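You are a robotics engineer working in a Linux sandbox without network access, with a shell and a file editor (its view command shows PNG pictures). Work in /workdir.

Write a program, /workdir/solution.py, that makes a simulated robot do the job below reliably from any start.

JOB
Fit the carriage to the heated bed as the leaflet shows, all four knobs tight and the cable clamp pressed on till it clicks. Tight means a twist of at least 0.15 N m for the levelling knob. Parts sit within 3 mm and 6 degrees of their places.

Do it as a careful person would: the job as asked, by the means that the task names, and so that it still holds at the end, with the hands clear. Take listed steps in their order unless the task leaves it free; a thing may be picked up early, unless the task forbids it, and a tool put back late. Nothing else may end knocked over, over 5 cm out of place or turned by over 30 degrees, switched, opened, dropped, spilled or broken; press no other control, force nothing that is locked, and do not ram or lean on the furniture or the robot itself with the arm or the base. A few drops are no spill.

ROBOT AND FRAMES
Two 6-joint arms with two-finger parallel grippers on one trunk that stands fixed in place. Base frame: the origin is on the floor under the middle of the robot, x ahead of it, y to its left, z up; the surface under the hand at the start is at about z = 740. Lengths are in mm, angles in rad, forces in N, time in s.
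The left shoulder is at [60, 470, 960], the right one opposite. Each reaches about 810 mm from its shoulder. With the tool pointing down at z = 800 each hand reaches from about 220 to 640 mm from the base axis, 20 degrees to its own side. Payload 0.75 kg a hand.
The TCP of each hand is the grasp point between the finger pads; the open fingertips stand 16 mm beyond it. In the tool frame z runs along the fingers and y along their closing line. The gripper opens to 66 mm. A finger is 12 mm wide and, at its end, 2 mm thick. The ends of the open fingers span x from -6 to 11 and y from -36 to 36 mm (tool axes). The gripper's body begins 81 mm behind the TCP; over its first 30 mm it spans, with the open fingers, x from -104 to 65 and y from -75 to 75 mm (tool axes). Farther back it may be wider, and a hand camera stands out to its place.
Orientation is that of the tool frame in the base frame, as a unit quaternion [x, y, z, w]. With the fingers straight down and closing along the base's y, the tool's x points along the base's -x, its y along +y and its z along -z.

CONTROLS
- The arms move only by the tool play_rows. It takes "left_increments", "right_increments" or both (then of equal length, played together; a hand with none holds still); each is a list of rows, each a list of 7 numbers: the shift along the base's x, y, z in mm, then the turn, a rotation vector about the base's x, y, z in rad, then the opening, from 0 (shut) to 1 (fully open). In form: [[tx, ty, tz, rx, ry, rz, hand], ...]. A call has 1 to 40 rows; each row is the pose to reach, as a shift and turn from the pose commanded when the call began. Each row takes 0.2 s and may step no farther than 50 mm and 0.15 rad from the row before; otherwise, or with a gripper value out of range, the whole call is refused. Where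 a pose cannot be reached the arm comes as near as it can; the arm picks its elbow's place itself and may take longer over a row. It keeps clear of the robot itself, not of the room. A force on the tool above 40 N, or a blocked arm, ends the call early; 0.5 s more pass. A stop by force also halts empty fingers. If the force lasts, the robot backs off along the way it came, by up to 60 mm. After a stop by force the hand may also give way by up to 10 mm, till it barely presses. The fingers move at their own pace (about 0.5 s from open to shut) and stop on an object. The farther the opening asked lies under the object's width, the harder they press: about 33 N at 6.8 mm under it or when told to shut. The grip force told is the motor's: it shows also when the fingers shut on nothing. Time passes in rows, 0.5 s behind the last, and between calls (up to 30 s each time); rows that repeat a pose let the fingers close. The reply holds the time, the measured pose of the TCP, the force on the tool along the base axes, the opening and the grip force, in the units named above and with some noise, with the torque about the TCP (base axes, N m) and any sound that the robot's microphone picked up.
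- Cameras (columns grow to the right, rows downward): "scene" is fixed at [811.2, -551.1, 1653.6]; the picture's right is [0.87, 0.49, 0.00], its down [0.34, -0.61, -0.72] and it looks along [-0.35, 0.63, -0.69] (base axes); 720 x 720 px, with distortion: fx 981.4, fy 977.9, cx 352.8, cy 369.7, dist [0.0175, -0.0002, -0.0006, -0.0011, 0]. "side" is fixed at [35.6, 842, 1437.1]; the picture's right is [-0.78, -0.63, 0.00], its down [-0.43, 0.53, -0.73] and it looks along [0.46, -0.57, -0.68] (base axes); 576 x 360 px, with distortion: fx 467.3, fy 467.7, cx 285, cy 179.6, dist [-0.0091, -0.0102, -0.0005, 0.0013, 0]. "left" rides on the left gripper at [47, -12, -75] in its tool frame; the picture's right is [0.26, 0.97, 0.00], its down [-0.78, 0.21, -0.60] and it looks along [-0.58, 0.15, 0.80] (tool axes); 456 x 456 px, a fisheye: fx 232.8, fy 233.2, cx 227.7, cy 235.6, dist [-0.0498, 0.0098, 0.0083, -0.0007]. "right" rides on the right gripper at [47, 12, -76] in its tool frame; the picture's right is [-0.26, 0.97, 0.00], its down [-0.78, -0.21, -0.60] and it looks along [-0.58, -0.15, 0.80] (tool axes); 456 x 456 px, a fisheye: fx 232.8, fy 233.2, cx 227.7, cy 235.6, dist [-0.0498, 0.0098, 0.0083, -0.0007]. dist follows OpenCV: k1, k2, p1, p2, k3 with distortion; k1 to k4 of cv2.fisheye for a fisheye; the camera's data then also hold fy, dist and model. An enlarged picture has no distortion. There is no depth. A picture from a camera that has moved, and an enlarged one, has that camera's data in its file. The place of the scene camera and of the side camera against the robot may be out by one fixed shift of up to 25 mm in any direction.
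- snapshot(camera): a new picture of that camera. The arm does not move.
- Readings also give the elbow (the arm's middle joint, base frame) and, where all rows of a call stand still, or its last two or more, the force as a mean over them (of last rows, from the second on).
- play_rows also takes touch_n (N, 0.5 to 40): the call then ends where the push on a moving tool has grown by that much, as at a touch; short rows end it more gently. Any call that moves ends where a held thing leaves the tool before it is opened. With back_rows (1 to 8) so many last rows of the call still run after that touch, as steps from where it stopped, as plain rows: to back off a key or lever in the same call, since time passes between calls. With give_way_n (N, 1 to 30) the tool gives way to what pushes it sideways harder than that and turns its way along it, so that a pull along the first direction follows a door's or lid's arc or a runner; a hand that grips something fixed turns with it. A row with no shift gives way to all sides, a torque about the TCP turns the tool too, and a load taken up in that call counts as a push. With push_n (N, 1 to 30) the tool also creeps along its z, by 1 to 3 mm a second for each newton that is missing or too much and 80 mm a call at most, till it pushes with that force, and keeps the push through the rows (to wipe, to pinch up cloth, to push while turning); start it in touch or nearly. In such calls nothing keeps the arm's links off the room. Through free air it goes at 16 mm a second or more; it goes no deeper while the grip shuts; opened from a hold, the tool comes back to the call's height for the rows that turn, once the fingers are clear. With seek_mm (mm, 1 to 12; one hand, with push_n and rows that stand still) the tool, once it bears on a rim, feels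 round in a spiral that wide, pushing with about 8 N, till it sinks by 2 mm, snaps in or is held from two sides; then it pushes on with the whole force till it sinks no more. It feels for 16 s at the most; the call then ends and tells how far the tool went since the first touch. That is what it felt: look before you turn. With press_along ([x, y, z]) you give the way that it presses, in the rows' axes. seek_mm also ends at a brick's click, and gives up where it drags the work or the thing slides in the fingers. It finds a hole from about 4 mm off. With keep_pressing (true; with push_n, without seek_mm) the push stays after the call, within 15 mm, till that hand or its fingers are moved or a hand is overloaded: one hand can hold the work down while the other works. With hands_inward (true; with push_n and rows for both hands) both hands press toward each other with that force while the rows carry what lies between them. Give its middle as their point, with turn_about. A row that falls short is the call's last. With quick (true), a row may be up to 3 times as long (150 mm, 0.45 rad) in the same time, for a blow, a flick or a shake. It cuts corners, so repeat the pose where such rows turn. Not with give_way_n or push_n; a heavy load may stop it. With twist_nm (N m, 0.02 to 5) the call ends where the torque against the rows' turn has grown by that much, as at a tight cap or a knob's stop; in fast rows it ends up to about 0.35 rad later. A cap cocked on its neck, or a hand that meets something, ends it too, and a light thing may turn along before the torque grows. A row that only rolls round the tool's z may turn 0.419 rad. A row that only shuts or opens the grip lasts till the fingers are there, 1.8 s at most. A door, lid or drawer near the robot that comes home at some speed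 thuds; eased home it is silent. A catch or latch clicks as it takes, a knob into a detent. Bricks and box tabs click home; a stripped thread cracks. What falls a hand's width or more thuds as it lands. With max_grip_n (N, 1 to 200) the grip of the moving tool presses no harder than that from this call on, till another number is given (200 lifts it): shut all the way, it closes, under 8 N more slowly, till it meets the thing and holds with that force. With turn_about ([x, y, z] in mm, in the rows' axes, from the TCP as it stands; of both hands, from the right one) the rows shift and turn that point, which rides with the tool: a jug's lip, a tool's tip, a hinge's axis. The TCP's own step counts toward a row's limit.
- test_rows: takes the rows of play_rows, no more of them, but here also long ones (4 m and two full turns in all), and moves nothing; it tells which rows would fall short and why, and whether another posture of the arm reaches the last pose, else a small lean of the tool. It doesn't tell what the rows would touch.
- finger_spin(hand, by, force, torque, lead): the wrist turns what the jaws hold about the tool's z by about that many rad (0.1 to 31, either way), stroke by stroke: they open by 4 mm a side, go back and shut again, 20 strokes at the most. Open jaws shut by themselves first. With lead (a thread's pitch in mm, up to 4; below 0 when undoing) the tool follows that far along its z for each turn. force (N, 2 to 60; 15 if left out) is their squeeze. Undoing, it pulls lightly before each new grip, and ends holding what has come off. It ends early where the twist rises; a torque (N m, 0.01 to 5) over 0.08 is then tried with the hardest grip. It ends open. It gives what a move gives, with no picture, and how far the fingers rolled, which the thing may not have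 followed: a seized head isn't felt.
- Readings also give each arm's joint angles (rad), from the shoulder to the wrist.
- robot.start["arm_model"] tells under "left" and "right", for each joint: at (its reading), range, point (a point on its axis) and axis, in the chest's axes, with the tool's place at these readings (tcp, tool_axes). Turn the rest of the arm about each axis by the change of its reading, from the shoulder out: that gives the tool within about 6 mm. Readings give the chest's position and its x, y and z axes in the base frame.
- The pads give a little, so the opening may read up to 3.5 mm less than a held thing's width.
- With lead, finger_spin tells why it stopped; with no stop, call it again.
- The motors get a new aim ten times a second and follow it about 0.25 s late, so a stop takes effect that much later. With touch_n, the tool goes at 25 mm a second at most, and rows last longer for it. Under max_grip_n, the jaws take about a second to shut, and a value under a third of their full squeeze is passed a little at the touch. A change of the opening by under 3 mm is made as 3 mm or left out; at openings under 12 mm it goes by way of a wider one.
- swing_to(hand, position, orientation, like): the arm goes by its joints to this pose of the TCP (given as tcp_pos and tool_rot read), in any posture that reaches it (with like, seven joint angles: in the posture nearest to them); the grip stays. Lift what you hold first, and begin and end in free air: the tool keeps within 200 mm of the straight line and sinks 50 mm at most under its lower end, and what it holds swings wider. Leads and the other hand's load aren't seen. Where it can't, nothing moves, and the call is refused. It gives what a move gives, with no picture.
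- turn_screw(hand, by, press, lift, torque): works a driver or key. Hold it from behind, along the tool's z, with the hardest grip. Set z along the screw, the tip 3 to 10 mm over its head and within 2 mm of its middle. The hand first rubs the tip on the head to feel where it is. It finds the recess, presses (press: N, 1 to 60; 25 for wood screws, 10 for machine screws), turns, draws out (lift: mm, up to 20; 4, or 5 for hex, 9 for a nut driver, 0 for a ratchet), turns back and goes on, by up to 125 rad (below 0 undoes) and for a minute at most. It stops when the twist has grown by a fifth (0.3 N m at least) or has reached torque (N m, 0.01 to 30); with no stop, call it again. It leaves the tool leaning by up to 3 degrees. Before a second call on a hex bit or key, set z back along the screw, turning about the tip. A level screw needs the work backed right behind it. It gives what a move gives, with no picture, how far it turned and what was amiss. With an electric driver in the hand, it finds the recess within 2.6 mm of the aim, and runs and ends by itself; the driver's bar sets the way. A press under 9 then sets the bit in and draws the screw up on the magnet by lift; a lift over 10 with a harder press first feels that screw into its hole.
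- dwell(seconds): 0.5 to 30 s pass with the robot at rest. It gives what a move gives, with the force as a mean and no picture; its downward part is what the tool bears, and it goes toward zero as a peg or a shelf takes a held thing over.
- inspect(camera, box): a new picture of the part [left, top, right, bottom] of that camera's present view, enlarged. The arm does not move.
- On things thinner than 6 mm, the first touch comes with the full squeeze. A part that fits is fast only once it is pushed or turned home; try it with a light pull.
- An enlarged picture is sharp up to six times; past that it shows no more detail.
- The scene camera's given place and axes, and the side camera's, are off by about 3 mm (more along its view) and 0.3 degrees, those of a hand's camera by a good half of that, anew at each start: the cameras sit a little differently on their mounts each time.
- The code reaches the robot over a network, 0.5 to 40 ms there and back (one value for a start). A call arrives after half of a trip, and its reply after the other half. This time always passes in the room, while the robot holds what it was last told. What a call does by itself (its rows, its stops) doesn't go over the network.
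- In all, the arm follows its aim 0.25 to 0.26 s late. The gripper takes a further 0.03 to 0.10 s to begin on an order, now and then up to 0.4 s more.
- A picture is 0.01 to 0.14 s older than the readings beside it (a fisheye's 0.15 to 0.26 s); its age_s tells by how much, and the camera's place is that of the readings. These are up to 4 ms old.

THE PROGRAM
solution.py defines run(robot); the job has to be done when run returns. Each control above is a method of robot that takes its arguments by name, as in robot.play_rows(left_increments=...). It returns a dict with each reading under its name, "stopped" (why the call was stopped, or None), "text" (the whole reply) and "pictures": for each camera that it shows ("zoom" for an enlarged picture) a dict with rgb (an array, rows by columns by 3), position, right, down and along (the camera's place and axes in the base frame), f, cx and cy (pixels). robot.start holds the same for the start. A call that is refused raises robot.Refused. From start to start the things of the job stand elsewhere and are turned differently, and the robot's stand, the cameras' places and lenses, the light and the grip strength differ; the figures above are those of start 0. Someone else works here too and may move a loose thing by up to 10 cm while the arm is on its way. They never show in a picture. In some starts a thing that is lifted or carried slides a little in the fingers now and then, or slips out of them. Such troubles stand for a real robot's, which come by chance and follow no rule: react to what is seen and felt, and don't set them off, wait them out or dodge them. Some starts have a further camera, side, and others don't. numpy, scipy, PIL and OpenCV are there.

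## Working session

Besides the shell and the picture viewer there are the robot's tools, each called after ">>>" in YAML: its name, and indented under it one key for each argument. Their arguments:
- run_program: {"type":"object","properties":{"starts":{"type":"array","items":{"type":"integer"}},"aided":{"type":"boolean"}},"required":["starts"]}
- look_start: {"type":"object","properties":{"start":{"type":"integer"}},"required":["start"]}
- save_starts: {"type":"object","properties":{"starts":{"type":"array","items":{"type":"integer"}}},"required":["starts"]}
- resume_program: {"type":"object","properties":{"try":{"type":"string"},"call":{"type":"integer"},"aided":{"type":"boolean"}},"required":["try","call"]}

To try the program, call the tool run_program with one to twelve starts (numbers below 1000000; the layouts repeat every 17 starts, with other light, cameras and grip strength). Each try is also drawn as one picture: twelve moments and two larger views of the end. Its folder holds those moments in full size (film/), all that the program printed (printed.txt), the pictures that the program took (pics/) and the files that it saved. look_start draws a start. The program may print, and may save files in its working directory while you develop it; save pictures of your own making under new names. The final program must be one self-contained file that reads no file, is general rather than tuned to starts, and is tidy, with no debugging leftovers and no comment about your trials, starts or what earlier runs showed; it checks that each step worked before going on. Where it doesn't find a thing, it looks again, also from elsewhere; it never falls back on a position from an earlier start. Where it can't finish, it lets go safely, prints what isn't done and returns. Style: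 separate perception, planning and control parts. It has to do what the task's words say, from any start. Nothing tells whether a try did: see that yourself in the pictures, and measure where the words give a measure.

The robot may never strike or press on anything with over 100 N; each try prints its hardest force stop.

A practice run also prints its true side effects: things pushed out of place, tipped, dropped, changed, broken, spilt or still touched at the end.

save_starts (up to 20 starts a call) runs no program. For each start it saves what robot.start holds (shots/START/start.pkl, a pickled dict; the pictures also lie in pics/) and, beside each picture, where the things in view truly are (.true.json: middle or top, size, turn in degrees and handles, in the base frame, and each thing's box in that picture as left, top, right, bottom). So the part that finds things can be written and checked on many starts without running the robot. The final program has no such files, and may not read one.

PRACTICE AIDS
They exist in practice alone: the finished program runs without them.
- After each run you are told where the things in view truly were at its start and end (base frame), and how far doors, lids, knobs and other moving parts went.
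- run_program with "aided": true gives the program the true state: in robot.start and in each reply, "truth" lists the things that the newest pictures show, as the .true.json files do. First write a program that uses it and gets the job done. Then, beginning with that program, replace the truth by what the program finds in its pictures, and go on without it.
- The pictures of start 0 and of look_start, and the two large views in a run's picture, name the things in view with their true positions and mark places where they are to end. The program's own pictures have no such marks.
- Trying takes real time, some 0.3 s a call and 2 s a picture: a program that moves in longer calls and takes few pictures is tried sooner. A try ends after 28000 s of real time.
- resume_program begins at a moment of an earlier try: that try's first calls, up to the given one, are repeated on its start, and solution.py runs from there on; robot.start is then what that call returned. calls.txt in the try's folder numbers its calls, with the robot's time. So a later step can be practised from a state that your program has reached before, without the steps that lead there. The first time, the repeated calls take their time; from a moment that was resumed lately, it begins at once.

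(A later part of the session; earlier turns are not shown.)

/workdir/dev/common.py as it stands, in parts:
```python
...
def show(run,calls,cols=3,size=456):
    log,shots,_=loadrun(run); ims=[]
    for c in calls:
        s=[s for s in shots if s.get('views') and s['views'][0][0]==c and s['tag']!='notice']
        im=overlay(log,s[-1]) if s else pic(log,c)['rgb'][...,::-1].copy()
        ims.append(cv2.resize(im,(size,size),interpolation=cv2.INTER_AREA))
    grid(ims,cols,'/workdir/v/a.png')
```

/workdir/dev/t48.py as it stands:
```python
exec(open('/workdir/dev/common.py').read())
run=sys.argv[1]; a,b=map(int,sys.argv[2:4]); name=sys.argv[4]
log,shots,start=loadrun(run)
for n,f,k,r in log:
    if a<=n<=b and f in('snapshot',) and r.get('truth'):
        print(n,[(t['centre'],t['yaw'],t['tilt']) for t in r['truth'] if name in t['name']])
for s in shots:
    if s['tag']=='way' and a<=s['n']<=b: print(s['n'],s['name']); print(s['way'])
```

```bash
cd /workdir && for s in 34 36 37 38; do echo == $s; grep -E "thread|=====|TROUB|T\(.*\) *$" runs/032_start$s/trace.txt | grep -v standing | cut -c1-140; done
```

```text
== 34
[58 113]===== 0 cable clamp T(503,302,758 y-94 t0)
[119 199]    TROUBLE in pick it lies askew in the fingers
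[153 254]===== again 0 cable clamp T(503,302,758 y-94 t0)
[200 307]  thread 13 end [ 1.11 -0.31 4.86 0.58 -0.72 0.26 -0.55] at entry [-0. 0.46 0.18 0.17]
[238 339]===== 1 spacer T(502,302,758 y-94 t0)
[299 399]  thread 33 end [ 1.08 -0.76 5.34 0.2 -0.6 -0.27 -0.45] at entry [-0.28 -0.01 -0.26 -0.05]
[321 417]===== 2 spacer T(502,302,758 y-94 t0)
[368 470]  thread 17 end [-0.21 0.11 0.27 -0.22 0.01 -0.2 4.47] at entry [-1.07 0.32 -0.2 -0.11]
[399 494]  thread 14 end [ 1.35 -0.68 4.38 0.02 -0.19 -0.1 -0.34] at entry [ 0.06 -0.24 -0.1 -0.2 ]
[419 511]===== 3 spacer T(503,301,758 y-94 t0)
[468 574]  thread 19 end [ 0.96 -0.58 4.18 0.28 0.03 -0.51 0.61] at entry [ 0.34 -0.26 -0.49 -0.67]
[488 590]===== 4 spacer T(503,301,758 y-94 t0)
[572 706]  thread 17 end [ 1.34 -0.5 4.75 -0.02 -0.35 -0.15 0.43] at entry [ 0.72 0.58 -0.12 -1.9 ]
[592 723]===== 5 carriage T(503,301,758 y-94 t0)
[606 744]   held 1.00/150 [ 0.22 0.13 0.04 0.13 -0.66 0.1 ] T(387,533,811 y-99 t1)
[609 750]  held 0.96/141 [-0.11 0.04 0.24 -0.29 0.03 -0.02] T(493,301,810 y-94 t1)
[616 756]  held 0.96/141 [-0.01 -0.05 0.01 0.03 -0.03 0.03] T(495,300,800 y-94 t1)
[651 781]  thread 34 end [-0.81 0.31 -0.57 -0.43 -0.16 -0.05 4.23]
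[653 782]  held 0.93/139 [ 0.23 -0.32 -0.22 -0.98 -0.56 0.14] T(492,301,788 y-94 t0)
[658 786]  held 0.97/146 [ 0.1 0. 0.06 -0.05 -0.39 0.01] T(495,301,810 y-94 t1)
[667 795]  held 0.95/142 [ 0.02 0.03 0.16 0.09 -0.19 0.04] T(494,299,801 y-94 t1)
[712 828]  thread 44 end [ 0.29 0.11 4.06 -0.96 0.5 -0.04 -2.65] at entry [ 1.5 -0.43 -0.23 -3.39]
[720 834]  held 0.93/138 [ 0.02 -0.3 0.19 -0.87 -0.24 -0.14] T(491,302,774 y-94 t0)
[727 839]===== 6 knob T(504,301,758 y-94 t0)
[782 891]  thread 24 end [ 1.06 -0.56 4.59 0.21 -0.63 -0.26 -1.39] at entry [ 1.11 -0.26 -0.31 -1.08]
== 36
[59 114]===== 0 cable clamp T(410,269,758 y-92 t0)
[263 483]  thread 14 end [ 0.6 0.05 5.33 0.25 -0.36 0.05 0.85] at entry [0.22 0.09 0.05 0.08]
[300 512]===== 1 spacer T(410,269,758 y-92 t0)
[343 554]  thread 18 end [ 0.78 -0.47 4.71 -0.38 -0.64 -0.31 1.81] at entry [-0.16 0.21 -0.28 0.36]
[363 570]===== 2 spacer T(410,269,758 y-92 t0)
[411 622]  thread 17 end [ 1.57 -0.79 4.41 -0.17 -0.06 0.34 0.65] at entry [-0.03 0.26 -0.12 -0.4 ]
[432 638]===== 3 spacer T(411,268,758 y-92 t0)
[484 712]  thread 16 end [ 0.71 -0.05 4.22 0. 0.16 0.01 1.53] at entry [ 0.05 0.25 -0.02 -0.24]
[504 728]===== 4 spacer T(411,268,758 y-92 t0)
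[559 790]  thread 16 end [ 1.09 -0.98 4.51 -0.46 -0.04 0.12 0.03] at entry [ 1.31 0.07 0.32 -0.81]
[580 807]===== 5 carriage T(412,268,758 y-92 t0)
[603 838]   held 1.00/143 [-0.25 0.07 -0.16 -0.17 -0.39 -0.09] T(419,551,810 y-75 t0)
[606 843]  held 0.99/142 [-0.06 0.01 0.46 -0.11 -0.28 -0.05] T(403,267,814 y-92 t1)
[613 849]  held 0.96/137 [-0. 0.04 0.08 -0.08 -0.02 -0.02] T(404,265,799 y-92 t1)
[640 867]  thread 26 end [ 1.02 -0.6 4.62 -0.57 -0.59 0.01 -1.49] at entry [ 1.07 -0.22 -0.1 -1.81]
[647 873]  held 0.90/129 [ 0.33 -0.44 -0.6 -0.82 -0.87 -0.21] T(399,268,773 y-92 t0)
[654 877]===== 6 knob T(412,268,758 y-92 t0)
[696 918]  thread 13 end [-0.62 0.55 -1.62 0.11 0.88 0.32 4.71]
[731 944]  thread 17 end [ 0.63 -0.59 4.72 0.35 -0.26 -0.2 0.42] at entry [-0.05 -0.27 -0.21 0.23]
== 37
[58 117]===== 0 cable clamp T(470,287,758 y-89 t0)
[185 290]  thread 17 end [ 0.21 -0.25 4.2 0.63 -0.49 -0.33 0.09] at entry [-0.59 -0.12 -0.25 -1.4 ]
[225 323]===== 1 spacer T(470,288,758 y-89 t0)
[289 385]  thread 35 end [ 1.42 -0.83 5.19 0.23 -0.19 -0.33 0.16] at entry [ 0.23 0.12 -0.31 0.01]
[309 401]===== 2 spacer T(470,287,758 y-89 t0)
[355 452]  thread 17 end [ 1.5 -0.56 4.49 0.31 0.38 -0.2 1.42] at entry [-0.13 0.14 -0.33 0.53]
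[375 468]===== 3 spacer T(470,287,758 y-89 t0)
[422 539]  thread 16 end [ 0.09 -0.11 4.04 0.06 0.64 0.27 1.42] at entry [ 0.73 0.35 0. -1.81]
[442 555]===== 4 spacer T(470,287,758 y-89 t0)
[494 615]  thread 24 end [ 1.51 -0.78 5.37 -0.75 -0.39 0.34 -0.64] at entry [-0.19 -0.26 0.2 1.07]
[509 628]  TROUBLE in land it cannot be fitted as it is held
[539 676]===== again 4 spacer T(469,288,758 y-90 t0)
[595 733]  thread 24 end [ 1.32 -0.5 4.86 -0.3 -0.43 0.02 -0.17] at entry [ 0.18 -0.11 0.06 -0.53]
[624 767] TROUBLE in carry_out it did not stay on
[652 834]===== again 4 spacer T(469,287,758 y-90 t0)
[691 914]  TROUBLE in fetch none is to be seen
[721 981]===== again 4 spacer T(469,287,758 y-90 t0)
[760 1062]  TROUBLE in fetch none is to be seen
== 38
[72 139]===== 0 cable clamp T(456,311,758 y-88 t0)
[224 329]  thread 22 end [ 0.12 0.06 4.17 0.32 -0.19 0.52 0.66] at entry [-0.14 0.17 0.52 -0.62]
[262 361]===== 1 spacer T(456,311,758 y-88 t0)
[303 404]  thread 13 end [ 0.8 -0.6 4.09 -0.08 0.08 0.22 -0.14] at entry [ 0.12 -0.01 0.23 -0.49]
[323 420]===== 2 spacer T(456,311,758 y-88 t0)
[375 477]  thread 21 end [ 0.3 0.28 0.72 0.1 0.02 -0.28 4.49] at entry [ 0.72 0.25 -0.47 -1.05]
[401 497]  thread 11 end [-2.34 0.57 -3.54 -0.06 0.73 0.04 8.88]
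[431 520]  thread 14 end [ 1.4 -0.32 4.8 -0.52 -0.33 0.06 1.1 ] at entry [0.02 0.35 0.11 1.27]
[453 539]===== 3 spacer T(455,312,758 y-88 t0)
[498 606]  thread 14 end [ 1.22 -0.37 5.29 0.36 0.08 -0.01 1.47] at entry [-0.15 -0.05 -0.01 0.78]
[517 621]===== 4 spacer T(455,312,758 y-88 t0)
[563 675]  thread 20 end [ 1.32 -0.69 4.82 -0.53 -0.02 0.14 1.4 ] at entry [ 0.1 0.22 0.11 -1.32]
[583 691]===== 5 carriage T(455,312,758 y-88 t0)
[599 714]   held 1.00/155 [ 0.19 0.25 0.24 -0.05 -0.55 -0.06] T(420,532,810 y-95 t0)
[602 720]  held 0.94/144 [-0.16 0.09 0.53 -0.47 -0.15 -0.06] T(447,308,813 y-88 t1)
[608 724]  held 0.93/143 [ 0.02 -0.1 -0.06 0.13 -0.05 -0.01] T(448,311,798 y-88 t0)
[640 747]  thread 31 end [-0.35 0.64 -1.5 0.3 -0.89 -0.22 5.02]
[642 748]  held 0.88/138 [ 0.55 -0.09 -0.56 -0.42 -1.27 -0.05] T(444,311,788 y-87 t0)
[647 752]  held 0.92/146 [ 0.08 0. 0.26 0.26 -0.56 0.11] T(447,310,812 y-88 t1)
[655 759]  held 0.90/142 [ 0.04 0.16 0.43 -0.08 -0.38 0.07] T(447,310,798 y-87 t1)
[683 779]  thread 27 end [ 0.65 -0.08 4.41 0.65 -0.43 -0.16 -0.63] at entry [ 0.55 0.1 -0.13 -4.39]
[690 785]  held 0.85/131 [-0.88 -0.29 2.11 0.08 -0.72 0.03] T(442,311,774 y-87 t0)
[697 790]===== 6 knob T(455,312,758 y-87 t0)
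[741 832]  thread 17 end [ 0.7 -0.25 4.5 0.35 -0.28 0.13 0.25] at entry [-0.14 0.11 0.13 3.06]
```

```bash
cd /workdir && grep -vE "sight " runs/032_start37/trace.txt | cut -c1-170 | awk -F'[][ ]' '$2>440 && $2<525'; python3 dev/t48.py 032_start37 466 510 xx;  python3 dev/t48.py 032_start37 570 610 xx; python3 -c "
exec(open('/workdir/dev/common.py').read())
show('032_start37',[508,605,611,612,616,624],3,560)"
```

```text
[441 555]  bed True 0.97/494 [ 0.36 0.66 0.21 -0.06 0.07 0.13]
[442 555]  standing spacer 0.85/94 [526.06 372.61 745.07] [ 0.09 -0.36 1.55] T(529,359,752 y160 t0)
[442 555]===== 4 spacer T(470,287,758 y-89 t0)
[442 555] fetch
[442 555]  pick left [378.65 -81.33 738.13]
[446 563]   standing spacer 1.00/110 [378.53 -78.6 744.29] [-0.12 2.73 6.15] T(371,-87,749 y-106 t0)
[453 572]    settle 5 [-0.25 0.81 -1.56]
[454 574]   gripped left 13.2 tilt 0.30 open 31 yaw -0.66
[457 577]   held 0.65/72 [ 0.03 0.39 0.23 -0.39 -0.05 -0. ]
[457 577] land
[461 590]  held 0.76/84 [-0.06 -0.07 -0.04 -0.31 0.13 -0.01]
[462 590]  bed True 0.79/431 [ 1.42 -1.49 1.77 0.81 -0.35 -0.21]
[467 596]  settle 5 [-0.86 0.32 0.97]
[469 597]  held 0.76/84 [-0.02 -0.04 -0.03 -0.05 -0. -0. ]
[470 597]  bed True 0.78/406 [-0.24 -0.14 0.01 -0.08 0.02 -0.09]
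[494 615]  thread 24 end [ 1.51 -0.78 5.37 -0.75 -0.39 0.34 -0.64] at entry [-0.19 -0.26 0.2 1.07]
[506 627]  lower 12 end [ 0.64 0.6 0.97 -0.22 -0.14 0.31 0.38]
[508 628]  held 0.46/51 [ 2.16 2.74 2.72 0.72 -1.46 -0.03]
[509 628]  bed True 0.76/289 [ 0.33 -0.74 -0.2 -0.3 -0.02 0.23]
[509 628]  TROUBLE in land it cannot be fitted as it is held
[509 628]withdraw
[509 628] put_down left
[523 644]  lower 11 end [ 2.12 -0.08 -1.57 0.32 -0.1 0.66 7.67]
[523 644]  release left
470 []
509 []
494 thread
[[ -3.57   2.19 -10.85   0.71   1.54  -0.06   0.92]
 [ -3.8    1.91  -9.92   0.65   1.46  -0.08   0.88]
 [ -2.28   1.25  -7.4    0.29   0.94  -0.08  -1.25]
 [ -2.28   1.26  -7.13   0.25   0.9   -0.16  -0.24]
 [ -2.18   1.02  -6.25   0.19   0.83  -0.18   0.13]
 [ -2.37   1.2   -5.52   0.21   0.93  -0.09   0.87]
 [ -3.19   1.67  -4.97   0.31   1.09  -0.08   1.44]
 [ -2.52   0.92  -3.72   0.04   0.86  -0.2   -0.06]
 [ -2.43   1.01  -3.72   0.05   0.85  -0.19  -0.05]
 [ -0.78   0.6   -3.45  -0.22   0.57   0.15  -0.45]
 [ -0.14   0.48  -2.6   -0.22   0.37   0.14  -0.1 ]
 [ -0.12   0.46  -2.44  -0.23   0.36   0.14  -0.29]
 [  0.01   0.52  -1.76  -0.26   0.31   0.14  -1.22]
 [ -0.16   0.66  -1.77  -0.26   0.31   0.16  -1.46]
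 [ -0.33   0.65  -1.78  -0.25   0.33   0.15  -1.51]
 [ -0.56   0.28  -1.7   -0.35   0.41   0.28  -0.08]
 [ -1.49   0.57  -0.71  -0.32   0.61   0.22   0.21]
 [ -1.41   0.58  -0.43  -0.33   0.58   0.23  -0.21]
 [ -0.57  -0.15  -0.49  -0.48   0.39   0.25   0.05]
 [ -0.45  -0.17  -0.32  -0.53   0.37   0.21   1.32]
 [  1.42  -0.82   2.04  -0.68  -0.25   0.13  -0.48]
 [  1.46  -0.79   2.38  -0.68  -0.27   0.26   0.41]
 [  1.44  -0.56   3.49  -0.69  -0.32   0.28   0.24]
 [  1.51  -0.78   5.37  -0.75  -0.39   0.34  -0.64]]
506 lower
[[  0.29   0.6  -23.65  -0.55  -0.13   0.26  -0.54]
 [ -0.23   1.18 -22.43  -0.44   0.03   0.07   0.97]
 [ -0.47   1.4  -20.06  -0.37   0.09   0.08   0.72]
 [ -0.83   1.31 -18.16  -0.3    0.16   0.15   1.  ]
 [ -0.54   1.48 -15.36  -0.23   0.23   0.18   0.74]
 [ -0.42   0.91 -12.61  -0.23   0.13   0.2   -0.05]
 [ -0.5    1.09 -11.02  -0.1    0.21   0.1    1.1 ]
 [  0.27   0.73  -9.22  -0.22  -0.01   0.09   1.33]
 [  0.37   0.57  -6.36  -0.22  -0.03   0.31   0.62]
 [  0.54   0.58  -3.42  -0.27  -0.1    0.24  -0.11]
 [  0.66   0.64  -1.17  -0.23  -0.11   0.3    0.1 ]
 [  0.64   0.6    0.97  -0.22  -0.14   0.31   0.38]]
571 []
606 []
595 thread
[[ -2.99   2.71 -10.22   0.97   1.21  -0.1    0.56]
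 [ -3.4    3.05  -9.48   1.04   1.31  -0.09   1.13]
 [ -2.53   2.24  -7.05   0.79   0.99  -0.1   -0.52]
 [ -2.63   2.34  -7.     0.8    0.99  -0.1    0.76]
 [ -0.85   1.12  -4.56   0.44   0.52   0.31  -0.55]
 [ -0.97   1.24  -4.43   0.44   0.52   0.31   0.54]
 [ -0.83   0.96  -3.02   0.35   0.42   0.38   0.15]
 [ -1.69   0.99  -2.75   0.32   0.62   0.37   1.13]
 [  0.01  -0.27  -1.03  -0.02   0.18   0.37  -0.8 ]
 [ -0.07  -0.19  -1.05  -0.01   0.19   0.37  -0.85]
 [ -0.13  -0.26  -0.98  -0.07   0.11   0.37  -1.36]
 [ -1.16   0.63  -1.08   0.14   0.37   0.37  -1.36]
 [ -1.16   0.63  -1.08   0.14   0.37   0.37  -1.36]
 [ -1.15   0.62  -1.     0.13   0.37   0.37  -1.46]
 [ -0.92   0.8   -0.9    0.16   0.32   0.49  -1.57]
 [ -0.82   0.78  -0.88   0.15   0.31   0.5   -1.58]
 [  0.88  -0.61  -0.75  -0.18  -0.17   0.05  -1.74]
 [  0.02  -0.01  -0.73  -0.02   0.06   0.06  -1.73]
 [ -0.37   0.23  -0.65   0.05   0.15   0.05  -0.38]
 [  0.79  -0.5    0.74  -0.2   -0.17   0.06  -0.7 ]
 [  0.9   -0.52   0.85  -0.23  -0.22   0.07   0.54]
 [  0.88  -0.67   1.67  -0.28  -0.28   0.05   0.8 ]
 [  0.99  -0.58   2.85  -0.3   -0.32   0.06   0.79]
 [  1.32  -0.5    4.86  -0.3   -0.43   0.02  -0.17]]
603 lower
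[[  1.13  -0.38 -23.48  -0.35  -0.49   0.01  -1.22]
 [  1.23  -0.12 -21.17  -0.39  -0.56   0.04  -1.23]
 [  0.99   0.02 -18.37  -0.38  -0.55   0.12  -1.66]
 [ -0.02   0.59 -16.53  -0.2   -0.34   0.19  -0.92]
 [ -1.24   1.18 -15.34  -0.05  -0.08   0.23   0.15]
 [ -1.42   1.12 -15.09  -0.02  -0.06   0.29   2.19]
 [ -1.54   1.26 -14.97   0.01  -0.     0.33   4.95]
 [ -1.44   1.26 -13.22   0.06   0.04   0.33   6.12]]
```

View /workdir/v/a.png

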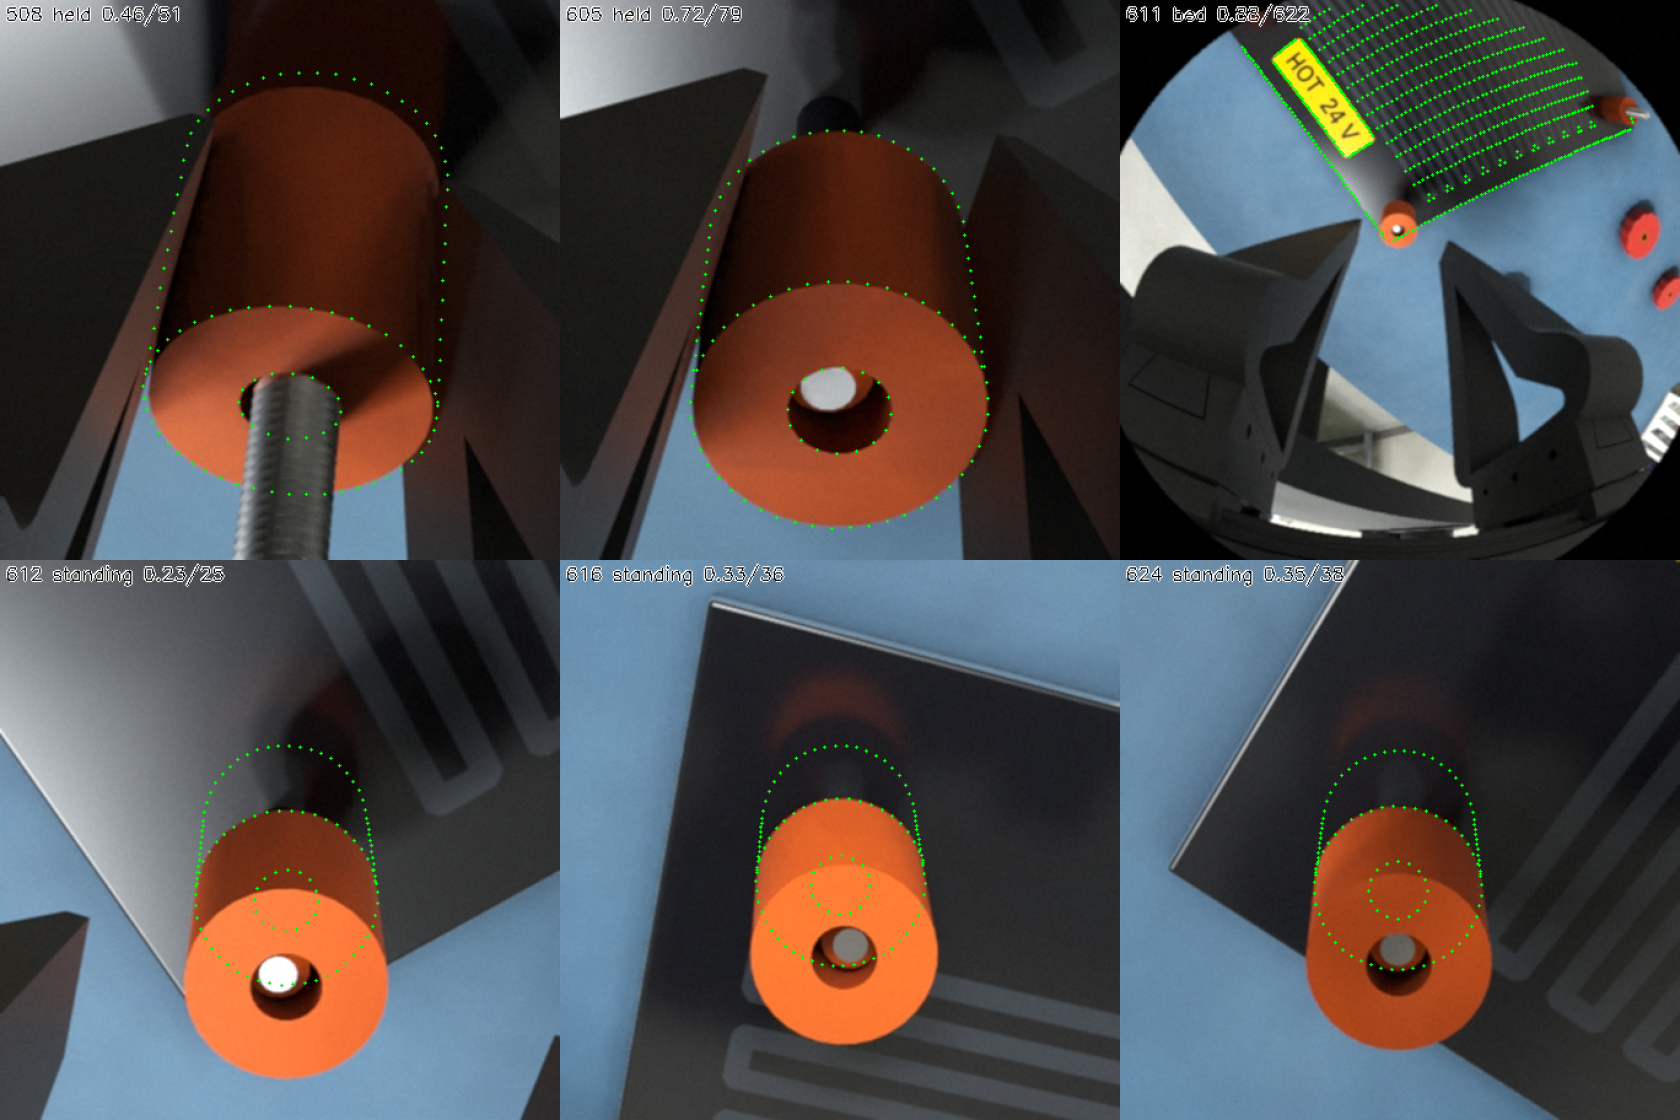

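```bash
cd /workdir && wc -l src/*.py && cat build.sh && cat src/10_geometry.py src/20_vision.py
```

```text
  175 src/10_geometry.py
  321 src/20_vision.py
   93 src/25_parts.py
  169 src/30_finding.py
  130 src/40_kinematics.py
  149 src/50_planning.py
  243 src/60_arm.py
  420 src/70_job.py
 1700 total
#!/bin/sh
# build.sh            -> final solution;  build.sh a.py b.py -> with dev files appended
cd /workdir && cat src/*.py "$@" > solution.py && python3 -m py_compile solution.py && rm -rf __pycache__ && wc -l solution.py
"""Fit the carriage to the heated bed, in the leaflet's order.

The left hand builds: cable clamp, four spacers, carriage, four knobs. What it
cannot take from straight above is first brought nearer, by either hand. Every
part is set down by sight: the hand's camera measures the bed and the held part
in the same picture. Lengths are in mm, angles in rad, poses are 4 x 4 matrices.
"""
import copy
from collections import namedtuple

import cv2
import numpy as np
from scipy.optimize import least_squares
from scipy.spatial import ConvexHull
from scipy.spatial.transform import Rotation

# =============================================================================
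# Geometry
# =============================================================================

TABLE = 740.0
UP = np.array([0.0, 0.0, 1.0])
TOOL_DOWN = np.diag([-1.0, 1.0, -1.0])
FINGERTIP = 16.0
FULL_OPENING = 66.0

# The parts' own frames have their origin in the middle of the underside. On the
# bed, y points at the cable; the carriage goes on with its axes along the bed's.
BED_HALF, BED_TOP = 90.0, 3.0
STUD_TIP, STUD_RADIUS = 36.0, 2.5
STUDS = [np.array([72.0 * x, 72.0 * y, 0.0]) for x, y in ((1, 1), (-1, -1), (-1, 1), (1, -1))]
PIN_TIP = 11.0
CLAMP_SITE = np.array([0.0, 78.0, BED_TOP])
CLAMP_SIZE = np.array([36.0, 16.0, 14.0])
SPACER_RADIUS, SPACER_HEIGHT = 8.0, 18.0
KNOB_RADIUS, KNOB_HUB, KNOB_HEIGHT = 18.5, 5.0, 14.0
PLATE = 4.0
HANDLE_SIZE = np.array([10.0, 26.0, 24.0])
BEARINGS = [(-31.0, 22.0), (-31.0, -22.0), (31.0, 0.0)]
BEARING_SIZE = np.array([20.0, 32.0, 25.0])
CARRIAGE_SEAT = BED_TOP + SPACER_HEIGHT
KNOB_SEAT = CARRIAGE_SEAT + PLATE


def rotation(vector):
    return cv2.Rodrigues(np.asarray(vector, float))[0]


def rotation_vector(matrix):
    return Rotation.from_matrix(matrix).as_rotvec()


def about_z(angle):
    return rotation(angle * UP)


def pose(position=(0, 0, 0), axes=np.eye(3)):
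    result = np.eye(4)
    result[:3, :3], result[:3, 3] = axes, position
    return result


def inverse(frame):
    return pose(-frame[:3, :3].T @ frame[:3, 3], frame[:3, :3].T)


def apply(frame, points):
    return np.asarray(points, float) @ frame[:3, :3].T + frame[:3, 3]


def shifted(frame, shift):
    return pose(frame[:3, 3] + shift, frame[:3, :3])


def difference(to, start):
    """Shift and rotation vector, in the parent's axes, from one pose to another."""
    return np.r_[to[:3, 3] - start[:3, 3], rotation_vector(to[:3, :3] @ start[:3, :3].T)]


def moved(frame, step):
    return pose(frame[:3, 3] + step[:3], rotation(step[3:]) @ frame[:3, :3])


def yaw_of(frame):
    return np.arctan2(frame[1, 0], frame[0, 0])


def lean_of(frame):
    return np.arccos(np.clip(frame[2, 2], -1, 1))


def standing(xy, yaw=0.0):
    return pose([xy[0], xy[1], TABLE], about_z(yaw))


def levelled(frame):
    return standing(frame[:2, 3], yaw_of(frame))


def hand(position, yaw=0.0, tilt=0.0):
    """A tool pose. At yaw 0 the camera is on the robot's side, and tilt swings the fingers away from it."""
    return pose(position, about_z(yaw) @ rotation([0, -tilt, 0]) @ TOOL_DOWN)


def wrapped(angle, period=2 * np.pi):
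    return (angle + period / 2) % period - period / 2


def length(vector):
    return np.linalg.norm(vector, axis=-1)


def box(low, high):
    return np.array([[x, y, z] for x in (low[0], high[0]) for y in (low[1], high[1]) for z in (low[2], high[2])], float)


def block(size, low=0.0, xy=(0, 0)):
    return box([*(xy - size[:2] / 2), low], [*(xy + size[:2] / 2), size[2]])


def drum(radius, low, high):
    angles = np.arange(12) * np.pi / 6
    return np.array([[radius * np.cos(angle), radius * np.sin(angle), z] for angle in angles for z in (low, high)])


def hull(points):
    """A convex body, as the planes (unit normal, offset) that bound it."""
    return np.unique(ConvexHull(points).equations.round(5), axis=0)


def carried(frame, bodies):
    back = inverse(frame)
    return [body @ back for body in bodies]


def gap(points, bodies):
    """How far, at least, all points stay from all bodies."""
    return min(((points @ body[:, :3].T + body[:, 3]).max(1).min() for body in bodies), default=np.inf)


def unhidden(points, eye, bodies, margin=1.0):
    """Which points are seen from `eye` past the bodies, grown by `margin`."""
    free = np.ones(len(points), bool)
    for body in bodies:
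        here = body[:, :3] @ eye + body[:, 3] - margin
        rise = (points - eye) @ body[:, :3].T + 1e-9
        crossing = -here / rise
        free &= np.where(rise < 0, crossing, 0).max(1) >= np.where(rise > 0, np.minimum(crossing, 1), 1).min(1)
    return free


def finger_outlines(opening, levels):
    """Each finger's cross-sections at these levels of the tool frame, with a small margin."""
    def size(tip, middle, root):
        return np.interp(levels, [-70, -30, FINGERTIP], [root, middle, tip])

    fronts, backs, insides, outsides = size(-7, -8, -10), size(12, 25, 26), size(0, 0, 0), size(4, 29, 36)
    return [np.vstack([np.c_[x, side * (opening / 2 + y), levels]
                       for x in (fronts, (fronts + backs) / 2, backs) for y in (insides, outsides)])
            for side in (1, -1)]


def finger_bodies(opening):
    return [hull(outline) for outline in finger_outlines(opening, np.array([FINGERTIP, -30, -70]))]


# The underside of the gripper's body and the corners of its camera, in the tool frame.
PALM = np.array([[x, y, -81] for x in np.linspace(-104, 65, 12) for y in np.linspace(-75, 75, 11)]
                + [[x, y, z] for x, z in ((66, -60), (78, -80)) for y in np.linspace(-40, 40, 9)], float)


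def hand_points(opening):
    return np.vstack(finger_outlines(opening, np.arange(FINGERTIP, -70, -3.0)) + [PALM])


# =============================================================================
# Perception: pictures
# =============================================================================

def camera_pose(picture):
    axes = np.array([picture["right"], picture["down"], picture["along"]], float).T
    return pose(picture["position"], Rotation.from_matrix(axes).as_matrix())


class View:
    """A picture, its lens, the camera's pose, and the bodies (camera frame) that block its sight."""

    def __init__(self, picture, where, blockers=()):
        self.pose = where
        self.rgb = cv2.GaussianBlur(np.asarray(picture["rgb"], np.float32), (0, 0), 0.6)
        self.size = np.array(self.rgb.shape[1::-1])
        self.focal = np.array([picture["f"], picture.get("fy", picture["f"])], float)
        self.centre = np.array([picture["cx"], picture["cy"]], float) - 0.5
        self.fisheye = picture.get("model") == "fisheye"
        self.dist = np.array(picture.get("dist", np.zeros(5)), float)
        self.blockers = list(blockers)

    def past(self, bodies):
        """The same view, knowing that these bodies block it too."""
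        view = copy.copy(self)
        view.blockers = self.blockers + carried(inverse(self.pose), bodies)
        return view

    def _fisheye_gain(self, angle):
        return np.polyval(np.r_[self.dist[3::-1], 1.0], angle ** 2)

    def pixels(self, points):
        """Pixels of points given in the camera frame."""
        across, depth = points[..., :2], points[..., 2:]
        if self.fisheye:
            radius = length(across)[..., None] + 1e-9
            angle = np.arctan2(radius, depth)
            flat = across / radius * angle * self._fisheye_gain(angle)
        else:
            flat = across / np.maximum(depth, 1e-3)
            square = (flat ** 2).sum(-1, keepdims=True)
            skew = self.dist[3:1:-1]
            flat = flat * (1 + square * (self.dist[0] + square * self.dist[1])
                           + 2 * (flat @ skew)[..., None]) + square * skew
        return flat * self.focal + self.centre

    def project(self, points):
        return self.pixels(apply(inverse(self.pose), points))

    def rays(self, pixels):
        """Unit directions of pixels, in the camera frame."""
        flat = (np.asarray(pixels, float) - self.centre) / self.focal
        if self.fisheye:
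            angle = radius = length(flat)[..., None] + 1e-9
            for _ in range(6):
                angle = radius / self._fisheye_gain(angle)
            return np.concatenate([flat / radius * np.sin(angle), np.cos(angle)], -1)
        rays = np.concatenate([flat, np.ones_like(flat[..., :1])], -1)
        for _ in range(3):
            rays[..., :2] -= (self.pixels(rays) - pixels) / self.focal
        return rays / length(rays)[..., None]

    def on_level(self, pixels, z):
        rays = self.rays(pixels) @ self.pose[:3, :3].T
        return self.pose[:3, 3] + rays * (z - self.pose[2, 3]) / np.minimum(rays[..., 2:], -1e-3)

    def shows(self, points):
        """Which points of the camera frame lie in the picture and are not blocked."""
        pixels = self.pixels(points)
        inside = (points[:, 2] > 5) & (pixels > 3).all(1) & (pixels < self.size - 4).all(1)
        inside &= points[:, 2] > 0.5 * length(points)
        return inside & unhidden(points, np.zeros(3), self.blockers)

    def sees(self, points):
        return self.shows(apply(inverse(self.pose), np.atleast_2d(points)))

    def colours(self, pixels):
        pixels = np.asarray(pixels, np.float32)
        return cv2.remap(self.rgb, pixels[..., 0], pixels[..., 1], cv2.INTER_LINEAR, borderMode=cv2.BORDER_REPLICATE)

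    def from_above(self, middle, half, cell):
        """The level through `middle` as a map (columns along x, rows along y), and what of it is in sight."""
        axis = np.arange(-half, half + cell / 2, cell)
        x, y = np.meshgrid(axis, axis)
        points = np.dstack([x, y, np.zeros_like(x)]) + middle
        return self.colours(self.project(points)), self.sees(points.reshape(-1, 3)).reshape(x.shape)


# =============================================================================
# Perception: the parts' edges, and poses fitted to them
# =============================================================================

# An edge's look: the mix of red, green and blue that rises across it, by how
# much at least, how sharply it is placed (mm), how far (mm) it can be sought
# before the next one like it would be met, and how far (pixels) glare spills over it.
Look = namedtuple("Look", "red green blue contrast blur reach spill", defaults=(99.0, 0.0))
BED_RIM = Look(-0.7, 0, 1, 10, 0.12)
LABEL = Look(0.5, 0.5, 0, 25, 0.08)
TRACE = Look(0.33, 0.33, 0.33, 2.5, 0.1, 2.0)
WARM = Look(0.7, 0, -0.7, 14, 0.08)
LIT_TOP = Look(0.5, 0.5, 0, 6, 0.1)
BORE = Look(0.5, 0.5, 0, 10, 0.1, 2.5)
BLUE = Look(-0.5, -0.5, 1, 7, 0.15)
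BLUE_TOP = Look(0, 0.5, 0.5, 6, 0.3)
METAL = Look(1, 0, -0.2, 12, 0.1, spill=0.26)

POINT, TANGENT, SIDE, MIX = slice(0, 3), slice(3, 6), slice(6, 9), slice(9, 12)
CONTRAST, BLUR, REACH, SPILL = 12, 13, 14, 15


def line(start, end, side, look, step=2.0):
    """Samples of a straight edge; the look's mix is higher towards `side`."""
    start, end = np.array(start, float), np.array(end, float)
    span = length(end - start)
    count = max(1, int(span / step))
    points = start + (end - start) * (np.arange(count)[:, None] + 0.5) / count
    return np.hstack([points, np.tile(np.r_[(end - start) / span, side, look], (count, 1))])


def arc(middle, radius, outward, look, count, towards=0.0, half=np.pi):
    """Samples of a level arc, `count` to the full circle; `radius` may be a function of the angle."""
    def at(angles):
        size = radius(angles) if callable(radius) else np.full(len(angles), radius)
        return np.c_[size * np.cos(angles), size * np.sin(angles), 0 * angles] + middle

    count = max(1, round(count * half / np.pi))
    angles = towards + half * ((np.arange(count) + 0.5) * 2 / count - 1)
    tangents = at(angles + 1e-3) - at(angles - 1e-3)
    tangents /= length(tangents)[:, None]
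    return np.hstack([at(angles), tangents, outward * np.cross(tangents, UP), np.tile(look, (count, 1))])


def drum_edges(eye, radius, low, high, count):
    """A warm-coloured upright drum, as seen from `eye`."""
    bearing = np.arctan2(eye[1], eye[0])
    size = radius(np.linspace(0, 1, 30)).max() if callable(radius) else radius
    front = np.arccos(min(1.0, size / max(length(eye[:2]), 1e-6)))
    edges = [arc(high * UP, radius, -1, WARM, count, bearing + np.pi, np.pi - front)]
    if front > 0.3:
        edges.append(arc(high * UP, radius, -1, LIT_TOP, count, bearing, front))
        edges.append(arc(low * UP, radius, -1, WARM, count, bearing, front))
        for angle in () if callable(radius) else (bearing - front, bearing + front):
            out = about_z(angle)[:, 0]
            edges.append(line(size * out + low * UP, size * out + high * UP, -out, WARM, 1.5))
    return edges


def spacer_edges(eye):
    bore = arc(SPACER_HEIGHT * UP, 2.8, 1, BORE, 16)
    return np.vstack(drum_edges(eye, SPACER_RADIUS, 0, SPACER_HEIGHT, 48) + [bore])


def squeezed(model, ratio):
    """The same model, narrowed along its y."""
    scale = np.array([1, ratio, 1])
    return lambda eye: model(eye / scale) * np.r_[np.tile(scale, 3), np.ones(len(Look._fields))]


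def knob_rim(angles):
    return KNOB_RADIUS + 0.6 * np.cos(12 * angles)


def knob_edges(eye):
    bore = arc(KNOB_HEIGHT * UP, 2.8, 1, BORE, 20)
    return np.vstack(drum_edges(eye, knob_rim, KNOB_HUB, KNOB_HEIGHT, 144) + [bore])


def block_edges(eye, size, low, outline, top_look, inset):
    """An upright block whose upper edges are rounded so that they seem `inset` further in."""
    edges = []
    for axis in (0, 1):
        for sign in (1, -1):
            out, along = sign * np.eye(3)[axis], np.eye(3)[1 - axis]
            face, half = out * size[axis] / 2, along * (size[1 - axis] / 2 - 1.5)
            shown = eye @ out > size[axis] / 2
            top = face + size[2] * UP - inset * (out + UP)
            edges.append(line(top - half, top + half, -out, top_look if shown else outline, 1.2))
            if not shown:
                continue
            if low is not None:
                edges.append(line(face - half + low * UP, face + half + low * UP, UP, outline, 1.2))
            for end in (along, -along):
                if eye @ end < size[1 - axis] / 2:
                    corner = face + end * size[1 - axis] / 2
                    edges.append(line(corner + (size[2] - 13) * UP, corner + (size[2] - 2) * UP, -end, outline, 1.2))
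    return np.vstack(edges)


def clamp_edges(eye):
    edges = block_edges(eye, CLAMP_SIZE, 0.0, BLUE, BLUE_TOP, 0.18)
    tunnel = (np.abs(edges[:, 0]) < 7) & (edges[:, 2] < 0.5)
    return edges[~tunnel]


CARRIAGE_BLOCKS = [block(HANDLE_SIZE, PLATE)] + [block(BEARING_SIZE, PLATE, xy) for xy in BEARINGS]
CARRIAGE_TOWERS = [hull(points) for points in CARRIAGE_BLOCKS]


def carriage_edges(eye):
    edges = []
    for quarter in range(4):
        turn = about_z(quarter * np.pi / 2)
        along, across = turn @ [0.7071, 0.7071, 0], turn @ [-0.7071, 0.7071, 0]
        hole = turn @ STUDS[0] + PLATE * UP
        edges.append(line(turn @ [44, -27, PLATE], turn @ [44, 27, PLATE], -turn[:, 0], METAL))
        edges += [line(hole + 11 * side - 48 * along, hole + 11 * side, -side, METAL) for side in (across, -across)]
        edges.append(arc(hole, 11.0, -1, METAL, 32, (quarter + 0.5) * np.pi / 2, np.pi / 2))
        edges.append(arc(hole, 3.0, 1, METAL._replace(reach=3.0), 12))
    edges = np.vstack(edges)
    return edges[unhidden(edges[:, POINT], eye, CARRIAGE_TOWERS)]


def printed_edges():
    """The label and the heater track on the bed."""
    edges = []
    for sign in (1, -1):
        x, y = 36.2 * sign, 9.1 * sign - 72.7
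        edges.append(line([x, -80, BED_TOP], [x, -65.4, BED_TOP], [-sign, 0, 0], LABEL, 1.5))
        edges.append(line([-34, y, BED_TOP], [34, y, BED_TOP], [0, -sign, 0], LABEL))
    for row in range(22):
        bend = (-1) ** row
        y = 57.39 - 5.513 * row - 0.08 * bend
        edges += [line([-72, y + 1.41 * sign, BED_TOP], [72, y + 1.41 * sign, BED_TOP], [0, -sign, 0], TRACE, 9)
                  for sign in (1, -1)]
        if row < 21:
            edges.append(line([79.1 * bend, y, BED_TOP], [79.1 * bend, y - 5.5, BED_TOP], [-bend, 0, 0], TRACE, 2.5))
            edges.append(line([76.3 * bend, y - 1.5, BED_TOP], [76.3 * bend, y - 4, BED_TOP], [bend, 0, 0], TRACE))
    return np.vstack(edges)


PRINTED_EDGES = printed_edges()


def bed_edges(eye):
    """A side that faces the eye may mirror the table, so its edge shows anywhere between top and foot."""
    edges = [PRINTED_EDGES]
    for quarter in range(4):
        turn = about_z(quarter * np.pi / 2)
        slant = max(0.0, eye @ turn[:, 0] - BED_HALF) / eye[2]
        z = BED_TOP / 2 if slant else BED_TOP
        look = BED_RIM._replace(blur=BED_RIM.blur + 0.8 * slant)
        edges.append(line(turn @ [BED_HALF, -87, z], turn @ [BED_HALF, 87, z], turn[:, 0], look, 2.5))
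    return np.vstack(edges)


Match = namedtuple("Match", "view points pixels normals sigmas scales found firm")
Fit = namedtuple("Fit", "pose share count spread")


def match_edges(view, edges, placed, reach):
    """Seek each edge sample across its own direction, up to `reach` mm from where `placed` puts it."""
    edges = edges[view.shows(apply(placed, edges[:, POINT])) & (edges[:, REACH] >= reach)]
    if not len(edges):
        return None
    points = apply(placed, edges[:, POINT])
    pixels = view.pixels(points)
    tangents = view.pixels(points + 0.1 * edges[:, TANGENT] @ placed[:3, :3].T) - pixels
    tangents /= length(tangents)[:, None] + 1e-12
    normals = tangents[:, ::-1] * [-1, 1]
    scales = 10 * ((view.pixels(points + 0.1 * edges[:, SIDE] @ placed[:3, :3].T) - pixels) * normals).sum(1)
    normals, scales = normals * np.sign(scales)[:, None], np.abs(scales)

    limits = np.clip(reach * scales, 1.5, 60)[:, None]
    steps = int(np.ceil(2 * limits.max())) + 4
    offsets = 0.5 * np.arange(-steps, steps + 1)
    scan = pixels[:, None] + offsets[:, None] * normals[:, None]
    colours = sum(view.colours(scan + aside * tangents[:, None]) for aside in (-1.2, 0, 1.2)) / 3
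    profile = (colours * edges[:, None, MIX]).sum(-1)
    rise = profile[:, 4:] - profile[:, :-4]
    before, here, after, offsets = rise[:, :-2], rise[:, 1:-1], rise[:, 2:], offsets[3:-3]
    peaks = (here > before) & (here >= after) & (np.abs(offsets) <= limits) & (here > edges[:, CONTRAST, None])
    best = np.where(peaks, here * (1 - 0.5 * np.abs(offsets) / limits), 0).argmax(1)
    pick = np.arange(len(best)), best
    fine = 0.25 * (before[pick] - after[pick]) / np.minimum(before[pick] - 2 * here[pick] + after[pick], -1e-6)
    pixels = pixels + (offsets[best] + np.clip(fine, -0.5, 0.5) + edges[:, SPILL])[:, None] * normals
    keep = scales * np.minimum(edges[:, REACH], 10) > 1.8
    sigmas = np.hypot(0.15, edges[:, BLUR] * scales)
    return Match(view, edges[keep, POINT], pixels[keep], normals[keep], sigmas[keep], scales[keep],
                 peaks[pick][keep], edges[keep, REACH] > TRACE.reach)


def edge_errors(match, placed):
    """Errors of matched edges, and their slopes by shift and turn of the part, in units of their sigma."""
    arms = match.points @ placed[:3, :3].T
    points = arms + placed[:3, 3]
    pixels = match.view.pixels(points)
    slopes = np.stack([((match.view.pixels(points + 0.01 * axis) - pixels) * match.normals).sum(1) * 100
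                       for axis in np.eye(3)], 1)
    errors = ((match.pixels - pixels) * match.normals).sum(1)
    return errors / match.sigmas, np.c_[slopes, np.cross(arms, slopes)] / match.sigmas[:, None]


def fit_pose(view, model, guess, reaches, shift=5.0, lean=0.01, spin=0.1, start=None):
    """Fit an edge model to a view.

    `shift`, `lean` and `spin` say how far the part may be from `guess`. The fit
    tells the share of the unmistakable edges that agree, the number of all that
    agree, and the covariance of the pose (camera axes).
    """
    expected = inverse(view.pose) @ guess
    placed = expected if start is None else inverse(view.pose) @ start
    prior = np.zeros((6, 6))
    prior[:3, :3] = np.eye(3) / shift ** 2
    prior[3:, 3:] = expected[:3, :3] @ np.diag(np.array([lean, lean, spin]) ** -2.0) @ expected[:3, :3].T
    for reach in reaches:
        match = match_edges(view, model(inverse(placed)[:3, 3]), placed, reach)
        if match is None or match.found.sum() < 8:
            return Fit(guess, 0.0, 0.0, np.linalg.inv(prior))
        widths = reach * match.scales / match.sigmas
        for step in range(1, 6):
            errors, slopes = edge_errors(match, placed)
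            weights = match.found / (1 + (errors / np.maximum(2.5, widths * 0.6 ** step)) ** 2) ** 2
            # Neighbouring samples err alike, so each counts for a quarter.
            information = slopes.T @ (slopes * weights[:, None]) / 4 + prior
            pull = slopes.T @ (weights * errors) / 4 + prior @ difference(expected, placed)
            placed = moved(placed, np.linalg.solve(information, pull))
    agree = match.found & (np.abs(errors) < 3.5)
    share = (agree & match.firm).sum() / max(match.firm.sum(), 12)
    return Fit(view.pose @ placed, share, agree.sum(), np.linalg.inv(information))
```

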